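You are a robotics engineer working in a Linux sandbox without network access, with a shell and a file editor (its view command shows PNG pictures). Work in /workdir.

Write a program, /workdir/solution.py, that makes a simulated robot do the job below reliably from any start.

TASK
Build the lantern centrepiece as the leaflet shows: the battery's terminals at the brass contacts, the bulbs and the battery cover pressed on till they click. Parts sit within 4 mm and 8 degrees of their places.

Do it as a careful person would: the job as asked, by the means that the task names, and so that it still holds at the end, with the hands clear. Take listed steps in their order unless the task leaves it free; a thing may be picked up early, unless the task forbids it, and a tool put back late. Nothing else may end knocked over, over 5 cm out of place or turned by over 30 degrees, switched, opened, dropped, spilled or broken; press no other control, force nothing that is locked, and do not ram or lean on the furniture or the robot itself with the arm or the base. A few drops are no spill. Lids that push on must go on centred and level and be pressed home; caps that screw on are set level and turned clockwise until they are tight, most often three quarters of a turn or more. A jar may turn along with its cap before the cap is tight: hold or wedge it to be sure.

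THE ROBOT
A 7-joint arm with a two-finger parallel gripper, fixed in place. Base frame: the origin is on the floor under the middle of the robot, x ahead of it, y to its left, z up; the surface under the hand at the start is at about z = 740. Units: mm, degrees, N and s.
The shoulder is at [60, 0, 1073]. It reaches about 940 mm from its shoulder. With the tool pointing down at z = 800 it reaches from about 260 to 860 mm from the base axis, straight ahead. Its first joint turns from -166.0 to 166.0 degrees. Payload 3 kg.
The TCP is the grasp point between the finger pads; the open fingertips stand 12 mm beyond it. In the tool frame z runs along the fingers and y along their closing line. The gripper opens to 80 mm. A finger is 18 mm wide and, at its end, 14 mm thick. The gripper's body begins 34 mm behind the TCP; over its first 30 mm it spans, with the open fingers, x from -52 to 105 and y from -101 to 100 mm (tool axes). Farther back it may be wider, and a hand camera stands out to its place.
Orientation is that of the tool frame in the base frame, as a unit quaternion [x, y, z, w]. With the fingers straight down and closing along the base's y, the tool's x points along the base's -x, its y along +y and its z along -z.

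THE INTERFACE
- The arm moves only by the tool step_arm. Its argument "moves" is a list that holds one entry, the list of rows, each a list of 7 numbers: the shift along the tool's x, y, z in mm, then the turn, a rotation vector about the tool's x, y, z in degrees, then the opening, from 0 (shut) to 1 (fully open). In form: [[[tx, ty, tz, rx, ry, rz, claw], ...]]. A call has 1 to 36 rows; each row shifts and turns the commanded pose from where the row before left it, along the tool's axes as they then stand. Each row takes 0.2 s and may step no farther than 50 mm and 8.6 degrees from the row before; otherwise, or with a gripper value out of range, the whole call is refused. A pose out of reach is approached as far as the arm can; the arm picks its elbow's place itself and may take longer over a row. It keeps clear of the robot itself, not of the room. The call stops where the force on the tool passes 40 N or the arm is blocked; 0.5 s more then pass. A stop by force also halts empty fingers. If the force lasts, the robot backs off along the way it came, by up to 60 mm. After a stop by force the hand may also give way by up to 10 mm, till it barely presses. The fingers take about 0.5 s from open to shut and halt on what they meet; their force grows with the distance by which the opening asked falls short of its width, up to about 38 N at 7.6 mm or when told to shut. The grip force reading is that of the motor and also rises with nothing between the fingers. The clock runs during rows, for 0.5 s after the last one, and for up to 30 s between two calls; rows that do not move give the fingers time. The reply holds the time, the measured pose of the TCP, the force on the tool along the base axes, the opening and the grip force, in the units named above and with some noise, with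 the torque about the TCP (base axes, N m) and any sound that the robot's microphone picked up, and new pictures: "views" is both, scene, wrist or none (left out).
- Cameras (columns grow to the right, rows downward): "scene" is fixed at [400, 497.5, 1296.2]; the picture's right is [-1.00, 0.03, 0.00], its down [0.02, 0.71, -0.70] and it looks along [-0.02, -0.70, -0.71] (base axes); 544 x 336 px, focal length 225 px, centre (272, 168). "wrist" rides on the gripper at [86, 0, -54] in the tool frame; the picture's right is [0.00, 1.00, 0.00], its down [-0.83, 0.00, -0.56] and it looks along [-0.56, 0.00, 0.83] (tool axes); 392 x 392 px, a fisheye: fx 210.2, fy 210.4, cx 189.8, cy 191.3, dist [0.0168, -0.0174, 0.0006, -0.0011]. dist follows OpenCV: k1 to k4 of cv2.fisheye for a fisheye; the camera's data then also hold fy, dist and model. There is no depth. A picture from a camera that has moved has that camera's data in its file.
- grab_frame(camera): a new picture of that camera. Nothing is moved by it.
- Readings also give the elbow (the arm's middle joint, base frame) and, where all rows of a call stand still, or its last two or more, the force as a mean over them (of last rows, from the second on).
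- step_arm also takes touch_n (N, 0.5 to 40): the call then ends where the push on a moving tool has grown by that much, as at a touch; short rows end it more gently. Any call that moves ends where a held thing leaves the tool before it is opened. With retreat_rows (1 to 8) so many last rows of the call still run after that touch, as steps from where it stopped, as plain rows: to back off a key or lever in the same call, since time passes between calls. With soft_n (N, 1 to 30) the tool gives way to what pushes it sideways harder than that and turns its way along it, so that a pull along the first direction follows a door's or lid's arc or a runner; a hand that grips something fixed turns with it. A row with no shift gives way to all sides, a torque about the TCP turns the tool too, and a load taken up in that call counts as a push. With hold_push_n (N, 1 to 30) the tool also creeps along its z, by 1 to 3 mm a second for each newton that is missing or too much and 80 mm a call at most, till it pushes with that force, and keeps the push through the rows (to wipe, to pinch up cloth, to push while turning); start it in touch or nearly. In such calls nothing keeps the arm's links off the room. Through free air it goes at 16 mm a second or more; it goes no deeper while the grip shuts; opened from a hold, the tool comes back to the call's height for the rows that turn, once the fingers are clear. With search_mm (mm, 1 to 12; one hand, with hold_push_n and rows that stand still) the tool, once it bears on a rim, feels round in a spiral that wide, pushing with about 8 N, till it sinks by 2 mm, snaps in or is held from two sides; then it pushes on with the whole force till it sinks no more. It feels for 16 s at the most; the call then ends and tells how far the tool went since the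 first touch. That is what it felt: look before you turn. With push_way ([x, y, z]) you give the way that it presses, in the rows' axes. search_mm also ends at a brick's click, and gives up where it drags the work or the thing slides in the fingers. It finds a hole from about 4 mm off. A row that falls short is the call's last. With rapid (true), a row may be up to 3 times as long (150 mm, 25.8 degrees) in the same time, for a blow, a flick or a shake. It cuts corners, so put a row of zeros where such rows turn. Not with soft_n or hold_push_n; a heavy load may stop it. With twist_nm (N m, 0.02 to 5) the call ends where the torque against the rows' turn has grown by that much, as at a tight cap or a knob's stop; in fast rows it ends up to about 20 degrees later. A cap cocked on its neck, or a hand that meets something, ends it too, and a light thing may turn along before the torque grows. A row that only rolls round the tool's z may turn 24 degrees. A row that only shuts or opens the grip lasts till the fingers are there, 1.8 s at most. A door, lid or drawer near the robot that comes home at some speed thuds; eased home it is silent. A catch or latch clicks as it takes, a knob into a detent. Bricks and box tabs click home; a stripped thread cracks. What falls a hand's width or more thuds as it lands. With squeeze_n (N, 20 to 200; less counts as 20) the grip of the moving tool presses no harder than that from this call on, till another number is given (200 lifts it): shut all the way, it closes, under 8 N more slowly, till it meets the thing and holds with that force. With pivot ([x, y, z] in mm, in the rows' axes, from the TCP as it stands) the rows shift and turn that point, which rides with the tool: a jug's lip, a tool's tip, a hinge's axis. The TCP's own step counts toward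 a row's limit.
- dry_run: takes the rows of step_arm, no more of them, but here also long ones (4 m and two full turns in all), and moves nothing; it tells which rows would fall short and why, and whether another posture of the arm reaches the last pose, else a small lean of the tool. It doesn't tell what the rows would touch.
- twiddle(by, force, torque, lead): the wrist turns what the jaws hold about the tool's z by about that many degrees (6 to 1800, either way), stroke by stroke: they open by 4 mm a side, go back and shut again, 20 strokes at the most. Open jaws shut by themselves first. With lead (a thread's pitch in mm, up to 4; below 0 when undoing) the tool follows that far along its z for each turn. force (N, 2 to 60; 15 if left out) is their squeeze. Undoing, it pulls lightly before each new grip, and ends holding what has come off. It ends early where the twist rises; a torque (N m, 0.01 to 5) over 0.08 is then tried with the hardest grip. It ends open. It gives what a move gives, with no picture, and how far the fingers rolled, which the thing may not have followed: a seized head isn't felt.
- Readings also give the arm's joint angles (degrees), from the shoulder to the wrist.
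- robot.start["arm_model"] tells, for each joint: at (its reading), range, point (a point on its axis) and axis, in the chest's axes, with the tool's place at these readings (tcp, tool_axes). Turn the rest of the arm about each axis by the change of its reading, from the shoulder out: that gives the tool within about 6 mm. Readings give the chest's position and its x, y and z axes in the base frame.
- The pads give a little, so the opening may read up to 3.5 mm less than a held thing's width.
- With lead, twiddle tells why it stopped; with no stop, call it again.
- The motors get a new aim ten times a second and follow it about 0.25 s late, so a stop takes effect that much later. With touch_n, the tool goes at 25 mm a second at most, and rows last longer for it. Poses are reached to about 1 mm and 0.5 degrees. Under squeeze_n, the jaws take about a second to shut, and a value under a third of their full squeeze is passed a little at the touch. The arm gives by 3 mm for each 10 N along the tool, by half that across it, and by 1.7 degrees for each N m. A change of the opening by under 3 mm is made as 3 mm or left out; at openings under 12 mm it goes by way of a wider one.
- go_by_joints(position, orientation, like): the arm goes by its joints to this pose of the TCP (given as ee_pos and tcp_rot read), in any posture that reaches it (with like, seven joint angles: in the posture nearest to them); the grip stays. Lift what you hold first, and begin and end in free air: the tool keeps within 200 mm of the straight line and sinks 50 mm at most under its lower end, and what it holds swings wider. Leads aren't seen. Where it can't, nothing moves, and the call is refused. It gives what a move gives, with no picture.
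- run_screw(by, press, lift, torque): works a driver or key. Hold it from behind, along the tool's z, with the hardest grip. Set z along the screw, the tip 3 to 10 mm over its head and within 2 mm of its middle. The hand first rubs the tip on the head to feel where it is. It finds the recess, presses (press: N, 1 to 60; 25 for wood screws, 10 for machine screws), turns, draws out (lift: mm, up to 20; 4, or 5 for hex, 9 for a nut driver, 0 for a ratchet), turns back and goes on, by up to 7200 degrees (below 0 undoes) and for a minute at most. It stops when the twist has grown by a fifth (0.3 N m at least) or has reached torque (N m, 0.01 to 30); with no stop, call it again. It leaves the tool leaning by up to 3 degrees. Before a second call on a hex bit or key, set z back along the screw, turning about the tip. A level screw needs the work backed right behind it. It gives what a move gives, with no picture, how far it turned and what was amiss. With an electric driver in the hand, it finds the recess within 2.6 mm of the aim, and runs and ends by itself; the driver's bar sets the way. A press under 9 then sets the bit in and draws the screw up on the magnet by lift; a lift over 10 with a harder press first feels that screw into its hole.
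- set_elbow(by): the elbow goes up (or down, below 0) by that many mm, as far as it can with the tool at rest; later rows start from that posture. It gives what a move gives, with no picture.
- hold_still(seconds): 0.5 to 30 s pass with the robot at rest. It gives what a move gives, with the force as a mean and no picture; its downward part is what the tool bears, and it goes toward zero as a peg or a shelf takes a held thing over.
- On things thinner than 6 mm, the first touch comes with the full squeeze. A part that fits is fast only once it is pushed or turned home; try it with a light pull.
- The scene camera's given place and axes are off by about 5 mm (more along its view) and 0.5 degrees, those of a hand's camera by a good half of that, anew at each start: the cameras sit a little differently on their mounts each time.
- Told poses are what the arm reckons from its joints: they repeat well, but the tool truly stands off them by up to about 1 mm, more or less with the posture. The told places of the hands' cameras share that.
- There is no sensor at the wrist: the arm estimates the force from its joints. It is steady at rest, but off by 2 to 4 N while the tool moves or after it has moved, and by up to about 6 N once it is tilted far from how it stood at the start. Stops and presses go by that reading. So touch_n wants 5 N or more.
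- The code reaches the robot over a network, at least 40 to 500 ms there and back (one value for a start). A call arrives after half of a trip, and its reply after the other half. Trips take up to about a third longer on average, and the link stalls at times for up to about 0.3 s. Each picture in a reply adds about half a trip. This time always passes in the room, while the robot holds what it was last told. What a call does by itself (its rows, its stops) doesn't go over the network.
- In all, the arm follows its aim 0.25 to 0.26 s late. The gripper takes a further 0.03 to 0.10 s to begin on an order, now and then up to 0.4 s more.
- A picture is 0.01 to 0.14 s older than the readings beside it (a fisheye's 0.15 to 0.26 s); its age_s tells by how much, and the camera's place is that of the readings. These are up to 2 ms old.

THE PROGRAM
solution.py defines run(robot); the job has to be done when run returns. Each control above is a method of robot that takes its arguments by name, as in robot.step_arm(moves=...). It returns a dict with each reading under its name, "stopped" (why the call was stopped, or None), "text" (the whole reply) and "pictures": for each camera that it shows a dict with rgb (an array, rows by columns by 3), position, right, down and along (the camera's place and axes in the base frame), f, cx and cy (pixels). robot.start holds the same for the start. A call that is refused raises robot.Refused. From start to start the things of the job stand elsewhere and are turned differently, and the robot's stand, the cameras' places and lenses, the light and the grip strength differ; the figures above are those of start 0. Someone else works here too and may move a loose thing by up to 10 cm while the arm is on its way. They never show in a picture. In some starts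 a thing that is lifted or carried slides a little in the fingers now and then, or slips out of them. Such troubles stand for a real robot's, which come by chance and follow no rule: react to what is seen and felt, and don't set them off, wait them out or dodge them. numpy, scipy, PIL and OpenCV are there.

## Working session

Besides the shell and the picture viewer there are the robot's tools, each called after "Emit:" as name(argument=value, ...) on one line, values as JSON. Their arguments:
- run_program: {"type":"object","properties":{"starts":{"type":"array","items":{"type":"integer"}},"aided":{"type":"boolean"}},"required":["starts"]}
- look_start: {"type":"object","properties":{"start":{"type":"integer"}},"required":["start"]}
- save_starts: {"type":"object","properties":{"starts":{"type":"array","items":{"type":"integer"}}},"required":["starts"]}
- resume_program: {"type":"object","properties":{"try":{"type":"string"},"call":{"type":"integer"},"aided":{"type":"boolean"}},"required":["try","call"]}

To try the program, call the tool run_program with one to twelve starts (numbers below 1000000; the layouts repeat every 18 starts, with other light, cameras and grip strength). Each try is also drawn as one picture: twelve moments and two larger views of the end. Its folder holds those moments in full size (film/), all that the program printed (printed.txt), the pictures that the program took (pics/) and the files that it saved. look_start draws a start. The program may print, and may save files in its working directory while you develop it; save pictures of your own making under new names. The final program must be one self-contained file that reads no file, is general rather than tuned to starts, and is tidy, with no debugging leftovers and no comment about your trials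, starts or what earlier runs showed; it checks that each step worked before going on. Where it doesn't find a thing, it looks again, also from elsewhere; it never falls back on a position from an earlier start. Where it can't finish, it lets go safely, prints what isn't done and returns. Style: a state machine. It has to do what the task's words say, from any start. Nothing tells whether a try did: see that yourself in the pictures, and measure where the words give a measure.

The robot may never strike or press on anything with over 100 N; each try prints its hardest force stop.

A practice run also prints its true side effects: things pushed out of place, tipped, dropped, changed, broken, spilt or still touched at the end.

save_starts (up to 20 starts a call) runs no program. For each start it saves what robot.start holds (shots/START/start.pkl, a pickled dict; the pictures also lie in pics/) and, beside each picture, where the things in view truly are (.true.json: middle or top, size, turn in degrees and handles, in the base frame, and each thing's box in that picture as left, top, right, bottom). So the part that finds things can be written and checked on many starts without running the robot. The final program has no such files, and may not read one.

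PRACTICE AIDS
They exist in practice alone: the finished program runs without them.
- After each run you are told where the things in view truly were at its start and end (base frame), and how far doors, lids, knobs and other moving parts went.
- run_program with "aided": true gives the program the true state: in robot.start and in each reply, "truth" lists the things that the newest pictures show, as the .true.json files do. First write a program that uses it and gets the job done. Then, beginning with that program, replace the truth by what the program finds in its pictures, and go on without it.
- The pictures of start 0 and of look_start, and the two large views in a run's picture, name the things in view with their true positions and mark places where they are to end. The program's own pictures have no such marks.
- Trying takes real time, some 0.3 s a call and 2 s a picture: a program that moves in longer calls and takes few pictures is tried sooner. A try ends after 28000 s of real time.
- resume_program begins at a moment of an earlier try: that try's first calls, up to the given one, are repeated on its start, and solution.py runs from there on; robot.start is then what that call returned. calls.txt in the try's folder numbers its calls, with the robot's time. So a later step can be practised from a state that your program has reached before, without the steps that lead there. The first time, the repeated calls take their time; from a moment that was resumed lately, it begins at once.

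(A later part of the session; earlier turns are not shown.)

View /workdir/v/a.png

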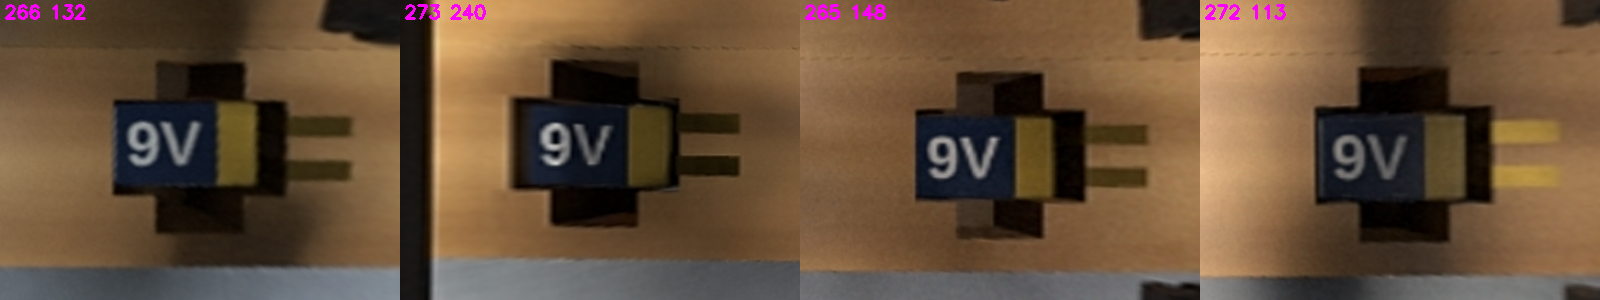

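Emit:
run_program(starts=[276,277,278,279,280,281,282,283,284,285,286,287])

```text
start 276: the program ran to its end; ended at 1083 s after 679 calls; force stops 0; side effects: none; picture: runs/047_start276/film.png
truly, at the start (base frame, mm): oak centrepiece foot middle [465.0, 148.0, 754.0], turned -170.0 degrees; short stem middle [547.0, 575.0, 769.0], turned -169.0 degrees; small white lantern middle [671.0, -205.0, 763.0], turned 29.0 degrees; medium stem middle [676.0, 143.0, 781.0], turned 101.0 degrees; small yellow lantern middle [413.0, -20.0, 763.0], turned -115.0 degrees; long stem middle [584.0, 486.0, 794.0], turned 80.0 degrees; small red lantern middle [520.0, -56.0, 763.0], turned -20.0 degrees; medium stem middle [616.0, 592.0, 781.0], turned 51.0 degrees; small yellow lantern middle [678.0, -50.0, 763.0], turned -84.0 degrees; short stem middle [778.0, 328.0, 769.0], turned 172.0 degrees; small white lantern middle [605.0, -54.0, 763.0], turned 92.0 degrees; block battery middle [724.0, 83.0, 748.0], turned -3.0 degrees; lantern bulb middle [459.0, 271.0, 748.0], turned -126.0 degrees; lantern bulb middle [579.0, 312.0, 748.0], turned 95.0 degrees; lantern bulb middle [492.0, 356.0, 748.0], turned 116.0 degrees; lantern bulb middle [521.0, 294.0, 748.0], turned -179.0 degrees
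truly, at the end (base frame, mm): oak centrepiece foot middle [465.0, 148.0, 754.0], turned -170.0 degrees; short stem middle [608.0, 143.0, 777.0], turned 52.0 degrees; small white lantern middle [609.0, 142.0, 821.0], turned 55.0 degrees; medium stem middle [539.0, 131.0, 789.0], turned 102.0 degrees; small yellow lantern middle [401.0, 105.0, 846.0], turned -90.0 degrees; long stem middle [470.0, 118.0, 802.0], turned 52.0 degrees; small red lantern middle [470.0, 118.0, 871.0], turned 4.0 degrees; medium stem middle [402.0, 106.0, 789.0], turned 179.0 degrees; small yellow lantern middle [539.0, 131.0, 846.0], turned -73.0 degrees; small white lantern middle [332.0, 94.0, 821.0], turned -94.0 degrees; lantern bulb middle [332.0, 94.0, 813.0], turned 99.0 degrees; battery cover middle [461.0, 170.0, 776.0], turned -170.0 degrees
battery fitted
the cover is not where it was seen
cover fitted
short stem fitted
short stem fitted
medium stem fitted
medium stem fitted
long stem fitted
bulb fitted
bulb fitted
bulb fitted
bulb fitted
bulb fitted
white lantern fitted
white lantern fitted
yellow lantern fitted
yellow lantern fitted
red lantern fitted
The centrepiece is built.

start 277: the program ran to its end; ended at 1046 s after 767 calls; force stops 0; side effects: none; picture: runs/047_start277/film.png
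truly, at the start (base frame, mm): oak centrepiece foot middle [570.0, 73.0, 754.0], turned 99.0 degrees; short stem middle [665.0, 501.0, 769.0], turned -10.0 degrees; small white lantern middle [782.0, -257.0, 763.0], turned -103.0 degrees; medium stem middle [661.0, 450.0, 781.0], turned -25.0 degrees; small yellow lantern middle [541.0, -188.0, 763.0], turned -22.0 degrees; long stem middle [476.0, 306.0, 794.0], turned -30.0 degrees; small red lantern middle [666.0, -169.0, 763.0], turned -157.0 degrees; medium stem middle [650.0, 300.0, 781.0], turned -151.0 degrees; small yellow lantern middle [825.0, -133.0, 763.0], turned -133.0 degrees; short stem middle [724.0, 59.0, 769.0], turned 104.0 degrees; small white lantern middle [616.0, -328.0, 763.0], turned 31.0 degrees; block battery middle [720.0, -2.0, 748.0], turned 3.0 degrees; lantern bulb middle [571.0, 372.0, 748.0], turned -170.0 degrees; lantern bulb middle [646.0, 348.0, 748.0], turned 2.0 degrees; lantern bulb middle [567.0, 416.0, 748.0], turned 35.0 degrees; lantern bulb middle [702.0, 357.0, 748.0], turned 93.0 degrees
truly, at the end (base frame, mm): oak centrepiece foot middle [570.0, 72.0, 754.0], turned 99.0 degrees; small white lantern middle [519.0, 206.0, 821.0], turned -49.0 degrees; medium stem middle [551.0, -2.0, 789.0], turned -72.0 degrees; small yellow lantern middle [551.0, -2.0, 846.0], turned 17.0 degrees; long stem middle [540.0, 68.0, 802.0], turned -63.0 degrees; small red lantern middle [540.0, 68.0, 871.0], turned -102.0 degrees; medium stem middle [530.0, 137.0, 789.0], turned -175.0 degrees; small yellow lantern middle [531.0, 136.0, 846.0], turned -78.0 degrees; small white lantern middle [561.0, -71.0, 821.0], turned 101.0 degrees; lantern bulb middle [530.0, 137.0, 838.0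], turned 42.0 degrees; battery cover middle [593.0, 76.0, 776.0], turned 99.0 degrees; stem holder middle [770.0, 410.0, 750.0], turned -90.0 degrees
battery fitted
cover fitted
short stem fitted
short stem fitted
medium stem fitted
medium stem fitted
long stem fitted
bulb put aside
bulb fitted
bulb put aside
bulb fitted
bulb fitted
bulb put aside
bulb fitted
bulb put aside
bulb fitted
white lantern fitted
white lantern fitted
yellow lantern fitted
yellow lantern fitted
red lantern fitted
The centrepiece is built.

start 278: the program ran to its end; ended at 837 s after 697 calls; force stops 0; side effects: none; picture: runs/047_start278/film.png
truly, at the start (base frame, mm): oak centrepiece foot middle [531.0, 134.0, 754.0], turned 3.0 degrees; short stem middle [627.0, 384.0, 769.0], turned 35.0 degrees; small white lantern middle [628.0, -195.0, 763.0], turned 162.0 degrees; medium stem middle [565.0, 505.0, 781.0], turned -154.0 degrees; small yellow lantern middle [499.0, -47.0, 763.0], turned 137.0 degrees; long stem middle [853.0, 377.0, 794.0], turned -32.0 degrees; small red lantern middle [642.0, -40.0, 763.0], turned -163.0 degrees; medium stem middle [648.0, 558.0, 781.0], turned 123.0 degrees; small yellow lantern middle [758.0, -169.0, 763.0], turned -174.0 degrees; short stem middle [687.0, 377.0, 769.0], turned 83.0 degrees; small white lantern middle [484.0, -173.0, 763.0], turned -13.0 degrees; block battery middle [733.0, -11.0, 748.0], turned -74.0 degrees; lantern bulb middle [557.0, 311.0, 748.0], turned 111.0 degrees; lantern bulb middle [398.0, 321.0, 748.0], turned 12.0 degrees; lantern bulb middle [410.0, 550.0, 748.0], turned -109.0 degrees; lantern bulb middle [546.0, 437.0, 748.0], turned -35.0 degrees
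truly, at the end (base frame, mm): oak centrepiece foot middle [531.0, 135.0, 754.0], turned 3.0 degrees; small white lantern middle [388.0, 157.0, 821.0], turned 178.0 degrees; medium stem middle [459.0, 161.0, 789.0], turned 179.0 degrees; small yellow lantern middle [599.0, 169.0, 846.0], turned 140.0 degrees; long stem middle [529.0, 165.0, 802.0], turned 150.0 degrees; small red lantern middle [529.0, 164.0, 871.0], turned -162.0 degrees; medium stem middle [599.0, 170.0, 789.0], turned 112.0 degrees; small yellow lantern middle [460.0, 161.0, 846.0], turned -155.0 degrees; small white lantern middle [668.0, 172.0, 821.0], turned 6.0 degrees; lantern bulb middle [389.0, 157.0, 813.0], turned 101.0 degrees; battery cover middle [532.0, 113.0, 776.0], turned -177.0 degrees; stem holder middle [720.0, 460.0, 750.0], turned -90.0 degrees
battery fitted
cover fitted
short stem fitted
short stem fitted
medium stem fitted
medium stem fitted
long stem fitted
bulb fitted
bulb fitted
bulb fitted
bulb fitted
the bulb is not where it was seen
bulb fitted
white lantern fitted
white lantern fitted
yellow lantern fitted
yellow lantern fitted
red lantern fitted
The centrepiece is built.

start 279: the program ran to its end; ended at 973 s after 695 calls; force stops 0; side effects: none; picture: runs/047_start279/film.png
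truly, at the start (base frame, mm): oak centrepiece foot middle [467.0, 41.0, 754.0], turned -115.0 degrees; short stem middle [645.0, 99.0, 769.0], turned -17.0 degrees; small white lantern middle [715.0, -272.0, 763.0], turned 109.0 degrees; medium stem middle [770.0, 164.0, 781.0], turned -29.0 degrees; small yellow lantern middle [480.0, -207.0, 763.0], turned -51.0 degrees; long stem middle [642.0, 449.0, 794.0], turned -3.0 degrees; small red lantern middle [733.0, -149.0, 763.0], turned -167.0 degrees; medium stem middle [718.0, 544.0, 781.0], turned 51.0 degrees; small yellow lantern middle [863.0, -209.0, 763.0], turned 139.0 degrees; short stem middle [667.0, 284.0, 769.0], turned 23.0 degrees; small white lantern middle [716.0, -363.0, 763.0], turned -170.0 degrees; block battery middle [782.0, 23.0, 748.0], turned 178.0 degrees; lantern bulb middle [472.0, 325.0, 748.0], turned 107.0 degrees; lantern bulb middle [601.0, 395.0, 748.0], turned -3.0 degrees; lantern bulb middle [552.0, 530.0, 748.0], turned 108.0 degrees; lantern bulb middle [639.0, 354.0, 748.0], turned -143.0 degrees
truly, at the end (base frame, mm): oak centrepiece foot middle [467.0, 41.0, 754.0], turned -115.0 degrees; short stem middle [434.0, -98.0, 777.0], turned -73.0 degrees; small white lantern middle [556.0, 155.0, 821.0], turned 110.0 degrees; medium stem middle [524.0, 91.0, 789.0], turned -37.0 degrees; small yellow lantern middle [524.0, 91.0, 846.0], turned -4.0 degrees; long stem middle [494.0, 28.0, 802.0], turned 46.0 degrees; small red lantern middle [494.0, 28.0, 871.0], turned -143.0 degrees; medium stem middle [464.0, -36.0, 789.0], turned -154.0 degrees; small yellow lantern middle [465.0, -35.0, 846.0], turned -82.0 degrees; short stem middle [555.0, 154.0, 777.0],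 turned 21.0 degrees; small white lantern middle [433.0, -98.0, 821.0], turned -133.0 degrees; battery cover middle [446.0, 51.0, 776.0], turned 65.0 degrees
battery fitted
cover fitted
short stem fitted
the short stem has slid in the fingers
short stem fitted
medium stem fitted
medium stem fitted
the long stem has slid in the fingers
long stem fitted
bulb fitted
the bulb is not where it was seen
bulb fitted
bulb fitted
bulb fitted
bulb fitted
white lantern fitted
white lantern fitted
yellow lantern fitted
yellow lantern fitted
red lantern fitted
The centrepiece is built.

start 280: the program ran to its end; ended at 969 s after 771 calls; force stops 1, the hardest at 40 N; side effects: none; picture: runs/047_start280/film.png
truly, at the start (base frame, mm): oak centrepiece foot middle [613.0, 98.0, 754.0], turned -91.0 degrees; short stem middle [699.0, 518.0, 769.0], turned -4.0 degrees; small white lantern middle [741.0, -250.0, 763.0], turned -68.0 degrees; medium stem middle [822.0, 257.0, 781.0], turned -25.0 degrees; small yellow lantern middle [607.0, -178.0, 763.0], turned 69.0 degrees; long stem middle [589.0, 578.0, 794.0], turned -6.0 degrees; small red lantern middle [796.0, -104.0, 763.0], turned -78.0 degrees; medium stem middle [557.0, 383.0, 781.0], turned -7.0 degrees; small yellow lantern middle [842.0, -232.0, 763.0], turned -73.0 degrees; short stem middle [701.0, 466.0, 769.0], turned -34.0 degrees; small white lantern middle [524.0, -284.0, 763.0], turned -69.0 degrees; block battery middle [807.0, -8.0, 748.0], turned 155.0 degrees; lantern bulb middle [475.0, 230.0, 748.0], turned -142.0 degrees; lantern bulb middle [501.0, 334.0, 748.0], turned -70.0 degrees; lantern bulb middle [550.0, 435.0, 748.0], turned 170.0 degrees; lantern bulb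 middle [597.0, 317.0, 748.0], turned -1.0 degrees
truly, at the end (base frame, mm): oak centrepiece foot middle [613.0, 98.0, 754.0], turned -91.0 degrees; short stem middle [640.0, -42.0, 777.0], turned -18.0 degrees; small white lantern middle [641.0, -42.0, 821.0], turned -24.0 degrees; medium stem middle [642.0, 28.0, 789.0], turned -53.0 degrees; small yellow lantern middle [645.0, 167.0, 846.0], turned 112.0 degrees; long stem middle [644.0, 97.0, 802.0], turned -40.0 degrees; small red lantern middle [643.0, 97.0, 871.0], turned -35.0 degrees; medium stem middle [645.0, 168.0, 789.0], turned -30.0 degrees; small yellow lantern middle [642.0, 28.0, 846.0], turned 0.0 degrees; short stem middle [647.0, 238.0, 777.0], turned -45.0 degrees; small white lantern middle [647.0, 237.0, 821.0], turned -10.0 degrees; battery cover middle [591.0, 99.0, 776.0], turned -91.0 degrees; stem holder middle [770.0, 410.0, 750.0], turned -90.0 degrees
battery fitted
cover fitted
short stem fitted
short stem fitted
medium stem fitted
medium stem fitted
long stem fitted
pressing the bulb home
bulb fitted
bulb fitted
bulb put aside
bulb fitted
bulb fitted
the bulb is not where it was seen
bulb put aside
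bulb fitted
white lantern fitted
white lantern fitted
yellow lantern fitted
yellow lantern fitted
red lantern fitted
The centrepiece is built.

start 281: the program ran to its end; ended at 1117 s after 800 calls; force stops 0; side effects: none; picture: runs/047_start281/film.png
truly, at the start (base frame, mm): oak centrepiece foot middle [517.0, 85.0, 754.0], turned -95.0 degrees; short stem middle [520.0, 457.0, 769.0], turned -120.0 degrees; small white lantern middle [706.0, -314.0, 763.0], turned 63.0 degrees; medium stem middle [665.0, 533.0, 781.0], turned -33.0 degrees; small yellow lantern middle [572.0, -144.0, 763.0], turned 47.0 degrees; long stem middle [459.0, 526.0, 794.0], turned -16.0 degrees; small red lantern middle [722.0, -184.0, 763.0], turned -117.0 degrees; medium stem middle [791.0, 292.0, 781.0], turned -59.0 degrees; small yellow lantern middle [829.0, -178.0, 763.0], turned 132.0 degrees; short stem middle [741.0, 564.0, 769.0], turned 78.0 degrees; small white lantern middle [571.0, -251.0, 763.0], turned 101.0 degrees; block battery middle [697.0, 87.0, 748.0], turned -21.0 degrees; lantern bulb middle [563.0, 309.0, 748.0], turned -175.0 degrees; lantern bulb middle [492.0, 306.0, 748.0], turned 2.0 degrees; lantern bulb middle [577.0, 470.0, 748.0], turned -28.0 degrees; lantern bulb middle [613.0, 336.0, 748.0], turned -25.0 degrees
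truly, at the end (base frame, mm): oak centrepiece foot middle [517.0, 85.0, 754.0], turned -95.0 degrees; short stem middle [560.0, 222.0, 777.0], turned 175.0 degrees; small white lantern middle [536.0, -57.0, 821.0], turned 119.0 degrees; medium stem middle [553.0, 152.0, 789.0], turned -59.0 degrees; small yellow lantern middle [553.0, 152.0, 846.0], turned -2.0 degrees; long stem middle [547.0, 83.0, 802.0], turned -62.0 degrees; small red lantern middle [547.0, 82.0, 871.0], turned -77.0 degrees; medium stem middle [541.0, 13.0, 789.0], turned -107.0 degrees; small yellow lantern middle [541.0, 13.0, 846.0], turned 168.0 degrees; short stem middle [535.0, -57.0, 777.0], turned -164.0 degrees; small white lantern middle [560.0, 222.0, 821.0], turned 155.0 degrees; battery cover middle [494.0, 87.0, 776.0], turned -95.0 degrees; stem holder middle [720.0, 360.0, 750.0], turned -90.0 degrees
battery fitted
grasp: the fingers did not close on the cover
cover fitted
short stem fitted
medium stem put aside
short stem fitted
medium stem fitted
the medium stem has slid in the fingers
medium stem fitted
long stem fitted
pressing the bulb home
bulb fitted
bulb fitted
bulb fitted
bulb put aside
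bulb fitted
bulb put aside
bulb fitted
white lantern fitted
white lantern fitted
yellow lantern fitted
yellow lantern fitted
red lantern fitted
The centrepiece is built.

start 282: the program ran to its end; ended at 910 s after 706 calls; force stops 0; side effects: none; picture: runs/047_start282/film.png
truly, at the start (base frame, mm): oak centrepiece foot middle [591.0, 67.0, 754.0], turned -88.0 degrees; short stem middle [777.0, 275.0, 769.0], turned 175.0 degrees; small white lantern middle [674.0, -401.0, 763.0], turned -130.0 degrees; medium stem middle [579.0, 540.0, 781.0], turned -29.0 degrees; small yellow lantern middle [384.0, -90.0, 763.0], turned -17.0 degrees; long stem middle [850.0, 370.0, 794.0], turned -90.0 degrees; small red lantern middle [572.0, -220.0, 763.0], turned 98.0 degrees; medium stem middle [587.0, 293.0, 781.0], turned 15.0 degrees; small yellow lantern middle [744.0, -243.0, 763.0], turned -151.0 degrees; short stem middle [374.0, 342.0, 769.0], turned 52.0 degrees; small white lantern middle [453.0, -335.0, 763.0], turned 87.0 degrees; block battery middle [711.0, -51.0, 748.0], turned -169.0 degrees; lantern bulb middle [498.0, 131.0, 748.0], turned -71.0 degrees; lantern bulb middle [642.0, 350.0, 748.0], turned 77.0 degrees; lantern bulb middle [542.0, 416.0, 748.0], turned -179.0 degrees; lantern bulb middle [537.0, 298.0, 748.0], turned 132.0 degrees
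truly, at the end (base frame, mm): oak centrepiece foot middle [591.0, 67.0, 754.0], turned -88.0 degrees; short stem middle [627.0, -72.0, 777.0], turned 175.0 degrees; small white lantern middle [627.0, -73.0, 821.0], turned -69.0 degrees; medium stem middle [624.0, -3.0, 789.0], turned -70.0 degrees; small yellow lantern middle [625.0, -3.0, 846.0], turned 28.0 degrees; long stem middle [622.0, 68.0, 802.0], turned 84.0 degrees; small red lantern middle [623.0, 68.0, 871.0], turned 159.0 degrees; medium stem middle [619.0, 138.0, 789.0], turned 3.0 degrees; small yellow lantern middle [620.0, 138.0, 846.0], turned -103.0 degrees; small white lantern middle [618.0, 208.0, 821.0], turned 162.0 degrees; battery cover middle [569.0, 66.0, 776.0], turned -88.0 degrees; stem holder middle [720.0, 360.0, 750.0], turned -90.0 degrees; leaflet middle [911.0, 92.0, 873.0], turned -89.0 degrees
battery fitted
cover fitted
short stem fitted
short stem fitted
medium stem fitted
medium stem fitted
long stem fitted
bulb fitted
bulb fitted
bulb fitted
bulb fitted
bulb put aside
bulb fitted
white lantern fitted
white lantern fitted
yellow lantern fitted
yellow lantern fitted
red lantern fitted
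The centrepiece is built.

start 283: the program ran to its end; ended at 1038 s after 739 calls; force stops 0; side effects: none; picture: runs/047_start283/film.png
truly, at the start (base frame, mm): oak centrepiece foot middle [480.0, 195.0, 754.0], turned 105.0 degrees; short stem middle [651.0, 508.0, 769.0], turned -179.0 degrees; small white lantern middle [697.0, -171.0, 763.0], turned 172.0 degrees; medium stem middle [643.0, 101.0, 781.0], turned -13.0 degrees; small yellow lantern middle [573.0, -60.0, 763.0], turned -63.0 degrees; long stem middle [576.0, 433.0, 794.0], turned 40.0 degrees; small red lantern middle [728.0, -15.0, 763.0], turned 26.0 degrees; medium stem middle [703.0, 338.0, 781.0], turned 53.0 degrees; small yellow lantern middle [864.0, -110.0, 763.0], turned 20.0 degrees; short stem middle [707.0, 601.0, 769.0], turned 128.0 degrees; small white lantern middle [576.0, -140.0, 763.0], turned -173.0 degrees; block battery middle [757.0, 63.0, 748.0], turned -126.0 degrees; lantern bulb middle [699.0, 448.0, 748.0], turned -14.0 degrees; lantern bulb middle [515.0, 493.0, 748.0], turned 6.0 degrees; lantern bulb middle [623.0, 607.0, 748.0], turned -99.0 degrees; lantern bulb middle [668.0, 395.0, 748.0], turned 55.0 degrees
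truly, at the end (base frame, mm): oak centrepiece foot middle [480.0, 195.0, 754.0], turned 105.0 degrees; short stem middle [487.0, 52.0, 777.0], turned 135.0 degrees; small white lantern middle [487.0, 51.0, 821.0], turned -128.0 degrees; medium stem middle [432.0, 255.0, 789.0], turned 14.0 degrees; small yellow lantern middle [470.0, 120.0, 846.0], turned 0.0 degrees; long stem middle [450.0, 187.0, 802.0], turned 30.0 degrees; small red lantern middle [451.0, 187.0, 871.0], turned 76.0 degrees; medium stem middle [469.0, 119.0, 789.0], turned 43.0 degrees; small yellow lantern middle [432.0, 256.0, 846.0], turned 113.0 degrees; small white lantern middle [414.0, 322.0, 821.0], turned -141.0 degrees; battery cover middle [502.0, 201.0, 776.0], turned 105.0 degrees
battery put aside
battery fitted
cover fitted
short stem fitted
long stem put aside
short stem fitted
medium stem fitted
medium stem fitted
long stem fitted
bulb fitted
bulb fitted
bulb fitted
bulb put aside
bulb fitted
bulb fitted
white lantern fitted
white lantern fitted
yellow lantern fitted
yellow lantern fitted
red lantern fitted
The centrepiece is built.

start 284: the program ran to its end; ended at 1172 s after 730 calls; force stops 0; side effects: none; picture: runs/047_start284/film.png
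truly, at the start (base frame, mm): oak centrepiece foot middle [401.0, -226.0, 754.0], turned 14.0 degrees; short stem middle [770.0, -131.0, 769.0], turned -132.0 degrees; small white lantern middle [436.0, -614.0, 763.0], turned -136.0 degrees; medium stem middle [727.0, -312.0, 781.0], turned 63.0 degrees; small yellow lantern middle [241.0, -439.0, 763.0], turned -102.0 degrees; long stem middle [503.0, 17.0, 794.0], turned 106.0 degrees; small red lantern middle [371.0, -539.0, 763.0], turned -143.0 degrees; medium stem middle [731.0, -165.0, 781.0], turned 128.0 degrees; small yellow lantern middle [328.0, -639.0, 763.0], turned 31.0 degrees; short stem middle [833.0, -338.0, 769.0], turned 121.0 degrees; small white lantern middle [125.0, -488.0, 763.0], turned -29.0 degrees; block battery middle [457.0, -525.0, 748.0], turned 175.0 degrees; lantern bulb middle [654.0, -137.0, 748.0], turned -108.0 degrees; lantern bulb middle [620.0, -75.0, 748.0], turned -165.0 degrees; lantern bulb middle [856.0, -56.0, 748.0], turned 11.0 degrees; lantern bulb middle [678.0, -85.0, 748.0], turned 120.0 degrees
truly, at the end (base frame, mm): oak centrepiece foot middle [398.0, -226.0, 754.0], turned 15.0 degrees; short stem middle [255.0, -232.0, 777.0], turned 150.0 degrees; small white lantern middle [526.0, -162.0, 821.0], turned -108.0 degrees; medium stem middle [323.0, -214.0, 789.0], turned -146.0 degrees; small yellow lantern middle [322.0, -214.0, 846.0], turned -90.0 degrees; long stem middle [391.0, -197.0, 802.0], turned 74.0 degrees; small red lantern middle [390.0, -198.0, 871.0], turned -128.0 degrees; medium stem middle [458.0, -179.0, 789.0], turned 113.0 degrees; small yellow lantern middle [459.0, -179.0, 846.0], turned 61.0 degrees; short stem middle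 [526.0, -162.0, 777.0], turned -48.0 degrees; small white lantern middle [255.0, -232.0, 821.0], turned -163.0 degrees; battery cover middle [404.0, -248.0, 776.0], turned -166.0 degrees
pressing the battery home
battery fitted
cover fitted
short stem fitted
short stem fitted
medium stem fitted
medium stem fitted
long stem fitted
bulb fitted
bulb fitted
bulb fitted
bulb fitted
bulb put aside
bulb fitted
white lantern fitted
the red lantern is not where it was seen
white lantern fitted
the yellow lantern has slid in the fingers
yellow lantern fitted
yellow lantern fitted
red lantern fitted
The centrepiece is built.

start 285: the program ran to its end; ended at 971 s after 743 calls; force stops 0; side effects: none; picture: runs/047_start285/film.png
truly, at the start (base frame, mm): oak centrepiece foot middle [495.0, 81.0, 754.0], turned -172.0 degrees; short stem middle [692.0, 421.0, 769.0], turned -7.0 degrees; small white lantern middle [781.0, -292.0, 763.0], turned 144.0 degrees; medium stem middle [436.0, 344.0, 781.0], turned -2.0 degrees; small yellow lantern middle [505.0, -156.0, 763.0], turned -1.0 degrees; long stem middle [852.0, 418.0, 794.0], turned 100.0 degrees; small red lantern middle [720.0, -3.0, 763.0], turned -174.0 degrees; medium stem middle [841.0, 235.0, 781.0], turned -179.0 degrees; small yellow lantern middle [828.0, -159.0, 763.0], turned 27.0 degrees; short stem middle [506.0, 236.0, 769.0], turned -164.0 degrees; small white lantern middle [627.0, -153.0, 763.0], turned 71.0 degrees; block battery middle [825.0, 33.0, 748.0], turned -13.0 degrees; lantern bulb middle [558.0, 305.0, 748.0], turned -152.0 degrees; lantern bulb middle [460.0, 294.0, 748.0], turned -134.0 degrees; lantern bulb middle [613.0, 573.0, 748.0], turned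 20.0 degrees; lantern bulb middle [597.0, 401.0, 748.0], turned 174.0 degrees
truly, at the end (base frame, mm): oak centrepiece foot middle [494.0, 82.0, 754.0], turned -172.0 degrees; short stem middle [637.0, 70.0, 777.0], turned -29.0 degrees; small white lantern middle [359.0, 32.0, 821.0], turned -29.0 degrees; medium stem middle [568.0, 61.0, 789.0], turned -42.0 degrees; small yellow lantern middle [568.0, 61.0, 846.0], turned 21.0 degrees; long stem middle [498.0, 51.0, 802.0], turned -159.0 degrees; small red lantern middle [499.0, 51.0, 871.0], turned -131.0 degrees; medium stem middle [429.0, 42.0, 789.0], turned -44.0 degrees; small yellow lantern middle [428.0, 42.0, 846.0], turned 155.0 degrees; small white lantern middle [637.0, 71.0, 821.0], turned 93.0 degrees; battery cover middle [491.0, 104.0, 776.0], turned 8.0 degrees
carry: the battery is no longer between the fingers
battery fitted
cover fitted
short stem fitted
short stem fitted
medium stem fitted
medium stem fitted
long stem fitted
bulb fitted
bulb fitted
bulb fitted
bulb fitted
bulb put aside
bulb fitted
white lantern fitted
white lantern fitted
yellow lantern fitted
yellow lantern fitted
red lantern fitted
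The centrepiece is built.

start 286: the program ran to its end; ended at 863 s after 706 calls; force stops 0; side effects: none; picture: runs/047_start286/film.png
truly, at the start (base frame, mm): oak centrepiece foot middle [502.0, 199.0, 754.0], turned -74.0 degrees; short stem middle [708.0, 345.0, 769.0], turned -167.0 degrees; small white lantern middle [787.0, -204.0, 763.0], turned -79.0 degrees; medium stem middle [478.0, 509.0, 781.0], turned 43.0 degrees; small yellow lantern middle [403.0, -48.0, 763.0], turned 90.0 degrees; long stem middle [646.0, 414.0, 794.0], turned -66.0 degrees; small red lantern middle [661.0, -6.0, 763.0], turned -69.0 degrees; medium stem middle [821.0, 415.0, 781.0], turned -150.0 degrees; small yellow lantern middle [813.0, -55.0, 763.0], turned -41.0 degrees; short stem middle [682.0, 616.0, 769.0], turned 162.0 degrees; small white lantern middle [533.0, -117.0, 763.0], turned -5.0 degrees; block battery middle [736.0, 80.0, 748.0], turned -98.0 degrees; lantern bulb middle [643.0, 336.0, 748.0], turned 38.0 degrees; lantern bulb middle [512.0, 436.0, 748.0], turned 21.0 degrees; lantern bulb middle [607.0, 569.0, 748.0], turned 75.0 degrees; lantern bulb middle [625.0, 487.0, 748.0], turned -33.0 degrees
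truly, at the end (base frame, mm): oak centrepiece foot middle [502.0, 199.0, 754.0], turned -74.0 degrees; small white lantern middle [571.0, 72.0, 821.0], turned -18.0 degrees; medium stem middle [511.0, 274.0, 789.0], turned 20.0 degrees; small yellow lantern middle [551.0, 140.0, 846.0], turned 138.0 degrees; long stem middle [531.0, 207.0, 802.0], turned -79.0 degrees; small red lantern middle [531.0, 207.0, 871.0], turned 4.0 degrees; medium stem middle [550.0, 140.0, 789.0], turned 12.0 degrees; small yellow lantern middle [512.0, 274.0, 846.0], turned 5.0 degrees; short stem middle [569.0, 72.0, 777.0], turned -64.0 degrees; small white lantern middle [491.0, 341.0, 821.0], turned 56.0 degrees; battery cover middle [480.0, 192.0, 776.0], turned 106.0 degrees
battery fitted
cover fitted
short stem fitted
short stem fitted
medium stem fitted
medium stem fitted
long stem fitted
bulb fitted
bulb fitted
bulb fitted
bulb put aside
bulb fitted
bulb put aside
bulb fitted
white lantern fitted
white lantern fitted
yellow lantern fitted
yellow lantern fitted
red lantern fitted
The centrepiece is built.

start 287: the program ran to its end; ended at 972 s after 797 calls; force stops 0; side effects: none; picture: runs/047_start287/film.png
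truly, at the start (base frame, mm): oak centrepiece foot middle [589.0, 122.0, 754.0], turned -87.0 degrees; short stem middle [797.0, 381.0, 769.0], turned -136.0 degrees; small white lantern middle [653.0, -200.0, 763.0], turned 108.0 degrees; medium stem middle [446.0, 451.0, 781.0], turned -100.0 degrees; small yellow lantern middle [355.0, -9.0, 763.0], turned 39.0 degrees; long stem middle [537.0, 483.0, 794.0], turned 105.0 degrees; small red lantern middle [720.0, -18.0, 763.0], turned 41.0 degrees; medium stem middle [854.0, 431.0, 781.0], turned 154.0 degrees; small yellow lantern middle [744.0, -130.0, 763.0], turned 76.0 degrees; short stem middle [654.0, 373.0, 769.0], turned 42.0 degrees; small white lantern middle [529.0, -271.0, 763.0], turned -136.0 degrees; block battery middle [746.0, 165.0, 748.0], turned -51.0 degrees; lantern bulb middle [483.0, 373.0, 748.0], turned 70.0 degrees; lantern bulb middle [560.0, 333.0, 748.0], turned 102.0 degrees; lantern bulb middle [572.0, 416.0, 748.0], turned 40.0 degrees; lantern bulb middle [626.0, 481.0, 748.0], turned -5.0 degrees
truly, at the end (base frame, mm): oak centrepiece foot middle [589.0, 122.0, 754.0], turned -87.0 degrees; short stem middle [627.0, -16.0, 777.0], turned -167.0 degrees; small white lantern middle [627.0, -18.0, 821.0], turned 158.0 degrees; medium stem middle [616.0, 193.0, 789.0], turned -117.0 degrees; small yellow lantern middle [624.0, 53.0, 846.0], turned -1.0 degrees; long stem middle [620.0, 123.0, 802.0], turned 85.0 degrees; small red lantern middle [621.0, 123.0, 871.0], turned -75.0 degrees; medium stem middle [623.0, 53.0, 789.0], turned -65.0 degrees; small yellow lantern middle [616.0, 193.0, 846.0], turned 125.0 degrees; small white lantern middle [612.0, 264.0, 821.0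], turned -72.0 degrees; battery cover middle [567.0, 121.0, 776.0], turned 93.0 degrees; stem holder middle [720.0, 460.0, 750.0], turned -90.0 degrees
the battery is not where it was seen
pressing the battery home
battery fitted
cover fitted
short stem fitted
short stem fitted
medium stem fitted
medium stem fitted
long stem fitted
bulb fitted
bulb fitted
bulb fitted
bulb put aside
bulb fitted
nudging the bulb free
bulb put aside
bulb fitted
white lantern fitted
white lantern fitted
yellow lantern fitted
yellow lantern fitted
red lantern fitted
The centrepiece is built.
```

```bash
cd /workdir && cmp solution.py v/final_v11.py && echo same && export OMP_NUM_THREADS=1 && cat t70.py && python t70.py 047 "{276:(465,148,-170),277:(570,73,99),278:(531,134,3),279:(467,41,-115),280:(613,98,-91),281:(517,85,-95),282:(591,67,-88),283:(480,195,105),284:(401,-226,14),285:(495,81,-172),286:(502,199,-74),287:(589,122,-87)}"
```

```text
same
"""Top views of the pocket (foot frame: +x to the right) in the last picture that shows the battery before the cover goes on."""
from dev import *
import json
FEET=eval(sys.argv[2]); pre=sys.argv[1]; ims=[]
for s,(x,y,yaw) in FEET.items():
    F=shift(x,y,740)@turn(z=yaw); best_=None
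    for f in sorted(glob.glob('runs/%s_start%d/pics/*_wrist.png'%(pre,s)))[:70]:
        J=json.load(open(f[:-3]+'json')); J=J.get('camera',J); J['rgb']=cv2.imread(f)[...,::-1]
        v=View(J,60,Optics(MOUNT))
        g=np.mgrid[45:-45:-.3,-60:60:.3]; P=np.stack([g[1],g[0]+POCKET_Y,np.full(g[0].shape,24.)],-1)
        C=apply(inv(v.camera)@F,P); d=norm(C[150,200])
        if d>260 or not v.shows(C[150:151,200],False)[0]: continue
        px=v.pixels(C).astype(np.float32); im=cv2.remap(v.image,px[...,0],px[...,1],cv2.INTER_CUBIC).clip(0,255)
        c=im[115:185,130:270]; r,gg,b=c.transpose(2,0,1); navy=((b>r*1.25)&(b<170)).mean(); yel=((r>1.6*b)&(gg>.75*r)).mean()
        if navy>.3 and yel>.05 and (best_ is None or d<best_[0]) and v.tool[2,3]>800: best_=(d,im,f)
    im=np.ascontiguousarray(best_[1].astype(np.uint8)) if best_ else np.zeros((300,400,3),np.uint8)
    cv2.putText(im,'%d %s'%(s,best_[2][-13:-10] if best_ else ''),(4,18),0,.6,(255,0,255),2); ims.append(im)
sheet(ims,4)
```

```bash
cd /workdir && ls runs | tail -14 && ls runs/047_start280 && cat runs/047_start280/printed.txt | head -80 && grep -n -i "stop" runs/047_start280/calls.txt | head -30
```

```text
045_start272
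046_start272
047_start276
047_start277
047_start278
047_start279
047_start280
047_start281
047_start282
047_start283
047_start284
047_start285
047_start286
047_start287
calls.txt
film
film.png
pics
printed.txt
solution.py
battery fitted
cover fitted
short stem fitted
short stem fitted
medium stem fitted
medium stem fitted
long stem fitted
pressing the bulb home
bulb fitted
bulb fitted
bulb put aside
bulb fitted
bulb fitted
the bulb is not where it was seen
bulb put aside
bulb fitted
white lantern fitted
white lantern fitted
yellow lantern fitted
yellow lantern fitted
red lantern fitted
The centrepiece is built.
```

View /workdir/v/a.png

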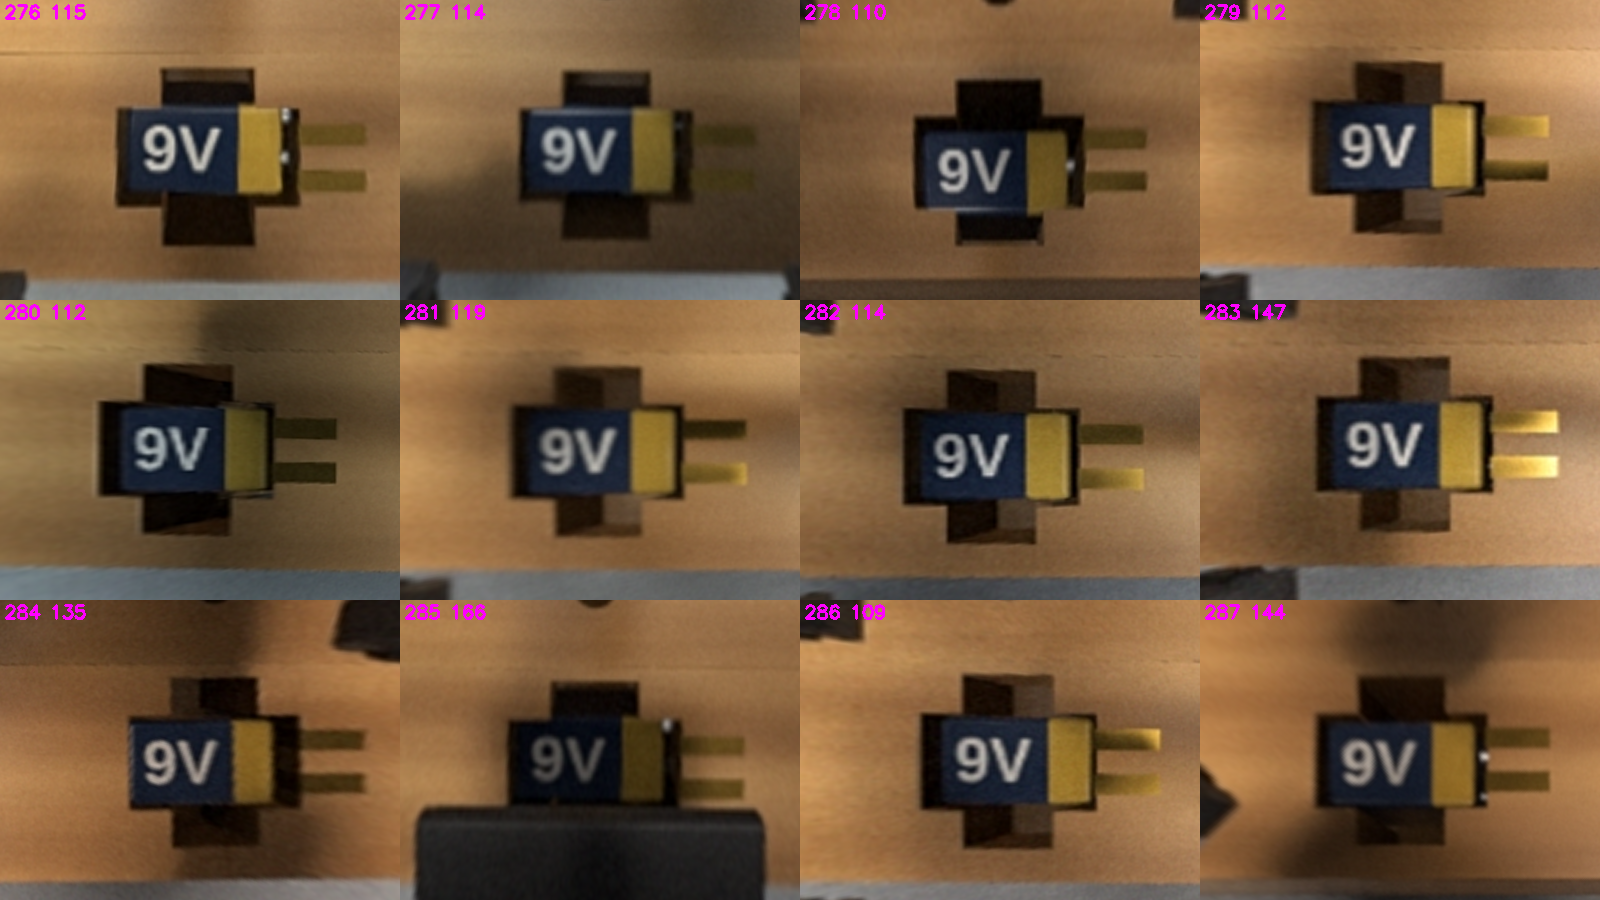

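```bash
cd /workdir && cat t72.py; head -20 runs/047_start280/calls.txt; wc -l runs/047_start280/calls.txt; cat lg.sh
```

```text
"""For each bulb: the best close side view of it on its stem, upright, and its gap over the stem's head."""
from dev import *
FEET=eval(sys.argv[2]); pre=sys.argv[1]; ims=[]
for s,(x,y,yaw) in FEET.items():
    B=Bench(); B.foot=Thing('foot',shift(x,y,740)@turn(z=yaw))
    for sl in B.slots[1:12]: sl.part=Thing(sl.kind,B.seat(sl))
    V=[(f,View(pic(f),50,Optics(MOUNT))) for f in sorted(glob.glob('runs/%s_start%d/pics/*_wrist.png'%(pre,s)))[60:]]
    gaps=[]
    for sl in B.slots[7:12]:
        b,st=sl.part,sl.stem.part; best_=None
        for f,v in V:
            C=apply(inv(v.camera),[b.centre]); d=norm(C)
            if d>230 or not v.shows(C).all(): continue
            p,sh=locate(b,[v],(3,3,3,0,0,0),(),(6,4,2.5,1.5),riders=[st])
            sb=locate(Thing('bulb',p),[v],(.1,.1,.1,0,0,0),(),(1.5,))[1][0]
            sc=min(sh[0],sb)-d/1500
            if best_ is None or sc>best_[0]: best_=(sc,v,f,p)
        sc,v,f,p=best_; mv=p@inv(b.pose)
        pb=locate(Thing('bulb',p),[v],(0,0,3,0,0,0))[0]; ps=locate(Thing(st.kind,mv@st.pose),[v],(0,0,3,0,0,0),[Thing('bulb',pb)])[0]
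        gaps.append(pb[2,3]-ps[2,3]-HEAD_TOP[st.kind])
        c=p[:3,3]+[0,0,8]; w=unit(c-v.camera[:3,3]); r=unit(np.cross(w,UP)); u=np.cross(r,w)
        g=np.mgrid[30:-30:-.375,-24:24:.375]; px=v.pixels(apply(inv(v.camera),c+g[0][...,None]*u+g[1][...,None]*r)).astype(np.float32)
        im=cv2.remap(v.image,px[...,0],px[...,1],cv2.INTER_CUBIC).clip(0,255).astype(np.uint8); cv2.putText(im,str(s),(2,12),0,.45,(255,0,255),1); ims.append(im)
    print(s,np.round(gaps,1))
sheet(ims,10)
1 1.0 s step_arm
2 3.0 s go_by_joints
3 4.9 s go_by_joints
4 7.0 s go_by_joints
5 8.1 s hold_still
6 8.2 s grab_frame
7 10.5 s go_by_joints
8 11.6 s hold_still
9 11.7 s grab_frame
10 13.5 s go_by_joints
11 14.6 s hold_still
12 14.7 s grab_frame
13 16.9 s go_by_joints
14 18.0 s hold_still
15 18.1 s grab_frame
16 20.4 s go_by_joints
17 21.5 s hold_still
18 21.6 s grab_frame
19 23.6 s go_by_joints
20 24.7 s hold_still
771 runs/047_start280/calls.txt
#!/bin/sh
# lg.sh RUN from to : log excerpt
awk -v a=$2 -v b=$3 '$1+0>=a && $1+0<=b' runs/$1/log.txt | sed -e 's/: the force on the tool changed by as much as was asked; the commanded pose now lies on the row.s line, as far along as the tool got \[\]//' -e 's/  */ /g' -e 's/-0\.00 /0 /g; s/ 0\.00/ 0/g; s/-0\.00\]/0]/' | cut -c1-${4:-170}
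```

```bash
cd /workdir && export OMP_NUM_THREADS=1 && time python t72.py 047 "{276:(465,148,-170),277:(570,73,99),278:(531,134,3),279:(467,41,-115),280:(613,98,-91),281:(517,85,-95),282:(591,67,-88),283:(480,195,105),284:(401,-226,14),285:(495,81,-172),286:(502,199,-74),287:(589,122,-87)}"
```

```text
276 [0.2 0.5 0.6 0.3 1.3]
277 [-0.3 -0.2 -0.1 -0.5 -0.1]
278 [-0.  -0.  -0.4 -0.1  0.6]
279 [-0.3  0.4 -0.4 -0.6  0. ]
280 [-0.1 -0.1 -0.1 -0.2 -0.5]
281 [-0.3 -0.2 -0.5  0.1 -0.6]
282 [-0.1 -0.2  0.  -0.3 -0.6]
283 [ 0.3 -0.  -0.7  0.   1.5]
284 [-0.2 -0.1 -0.1 -0.2  0.4]
285 [-0.2 -0.5 -0.4 -0.7 -0.7]
286 [-0.1 -0.4  0.6  0.7  1. ]
287 [ 0.1  0.1  0.2 -0.   0.5]
real	0m42.958s
user	0m42.297s
sys	0m0.300s
```

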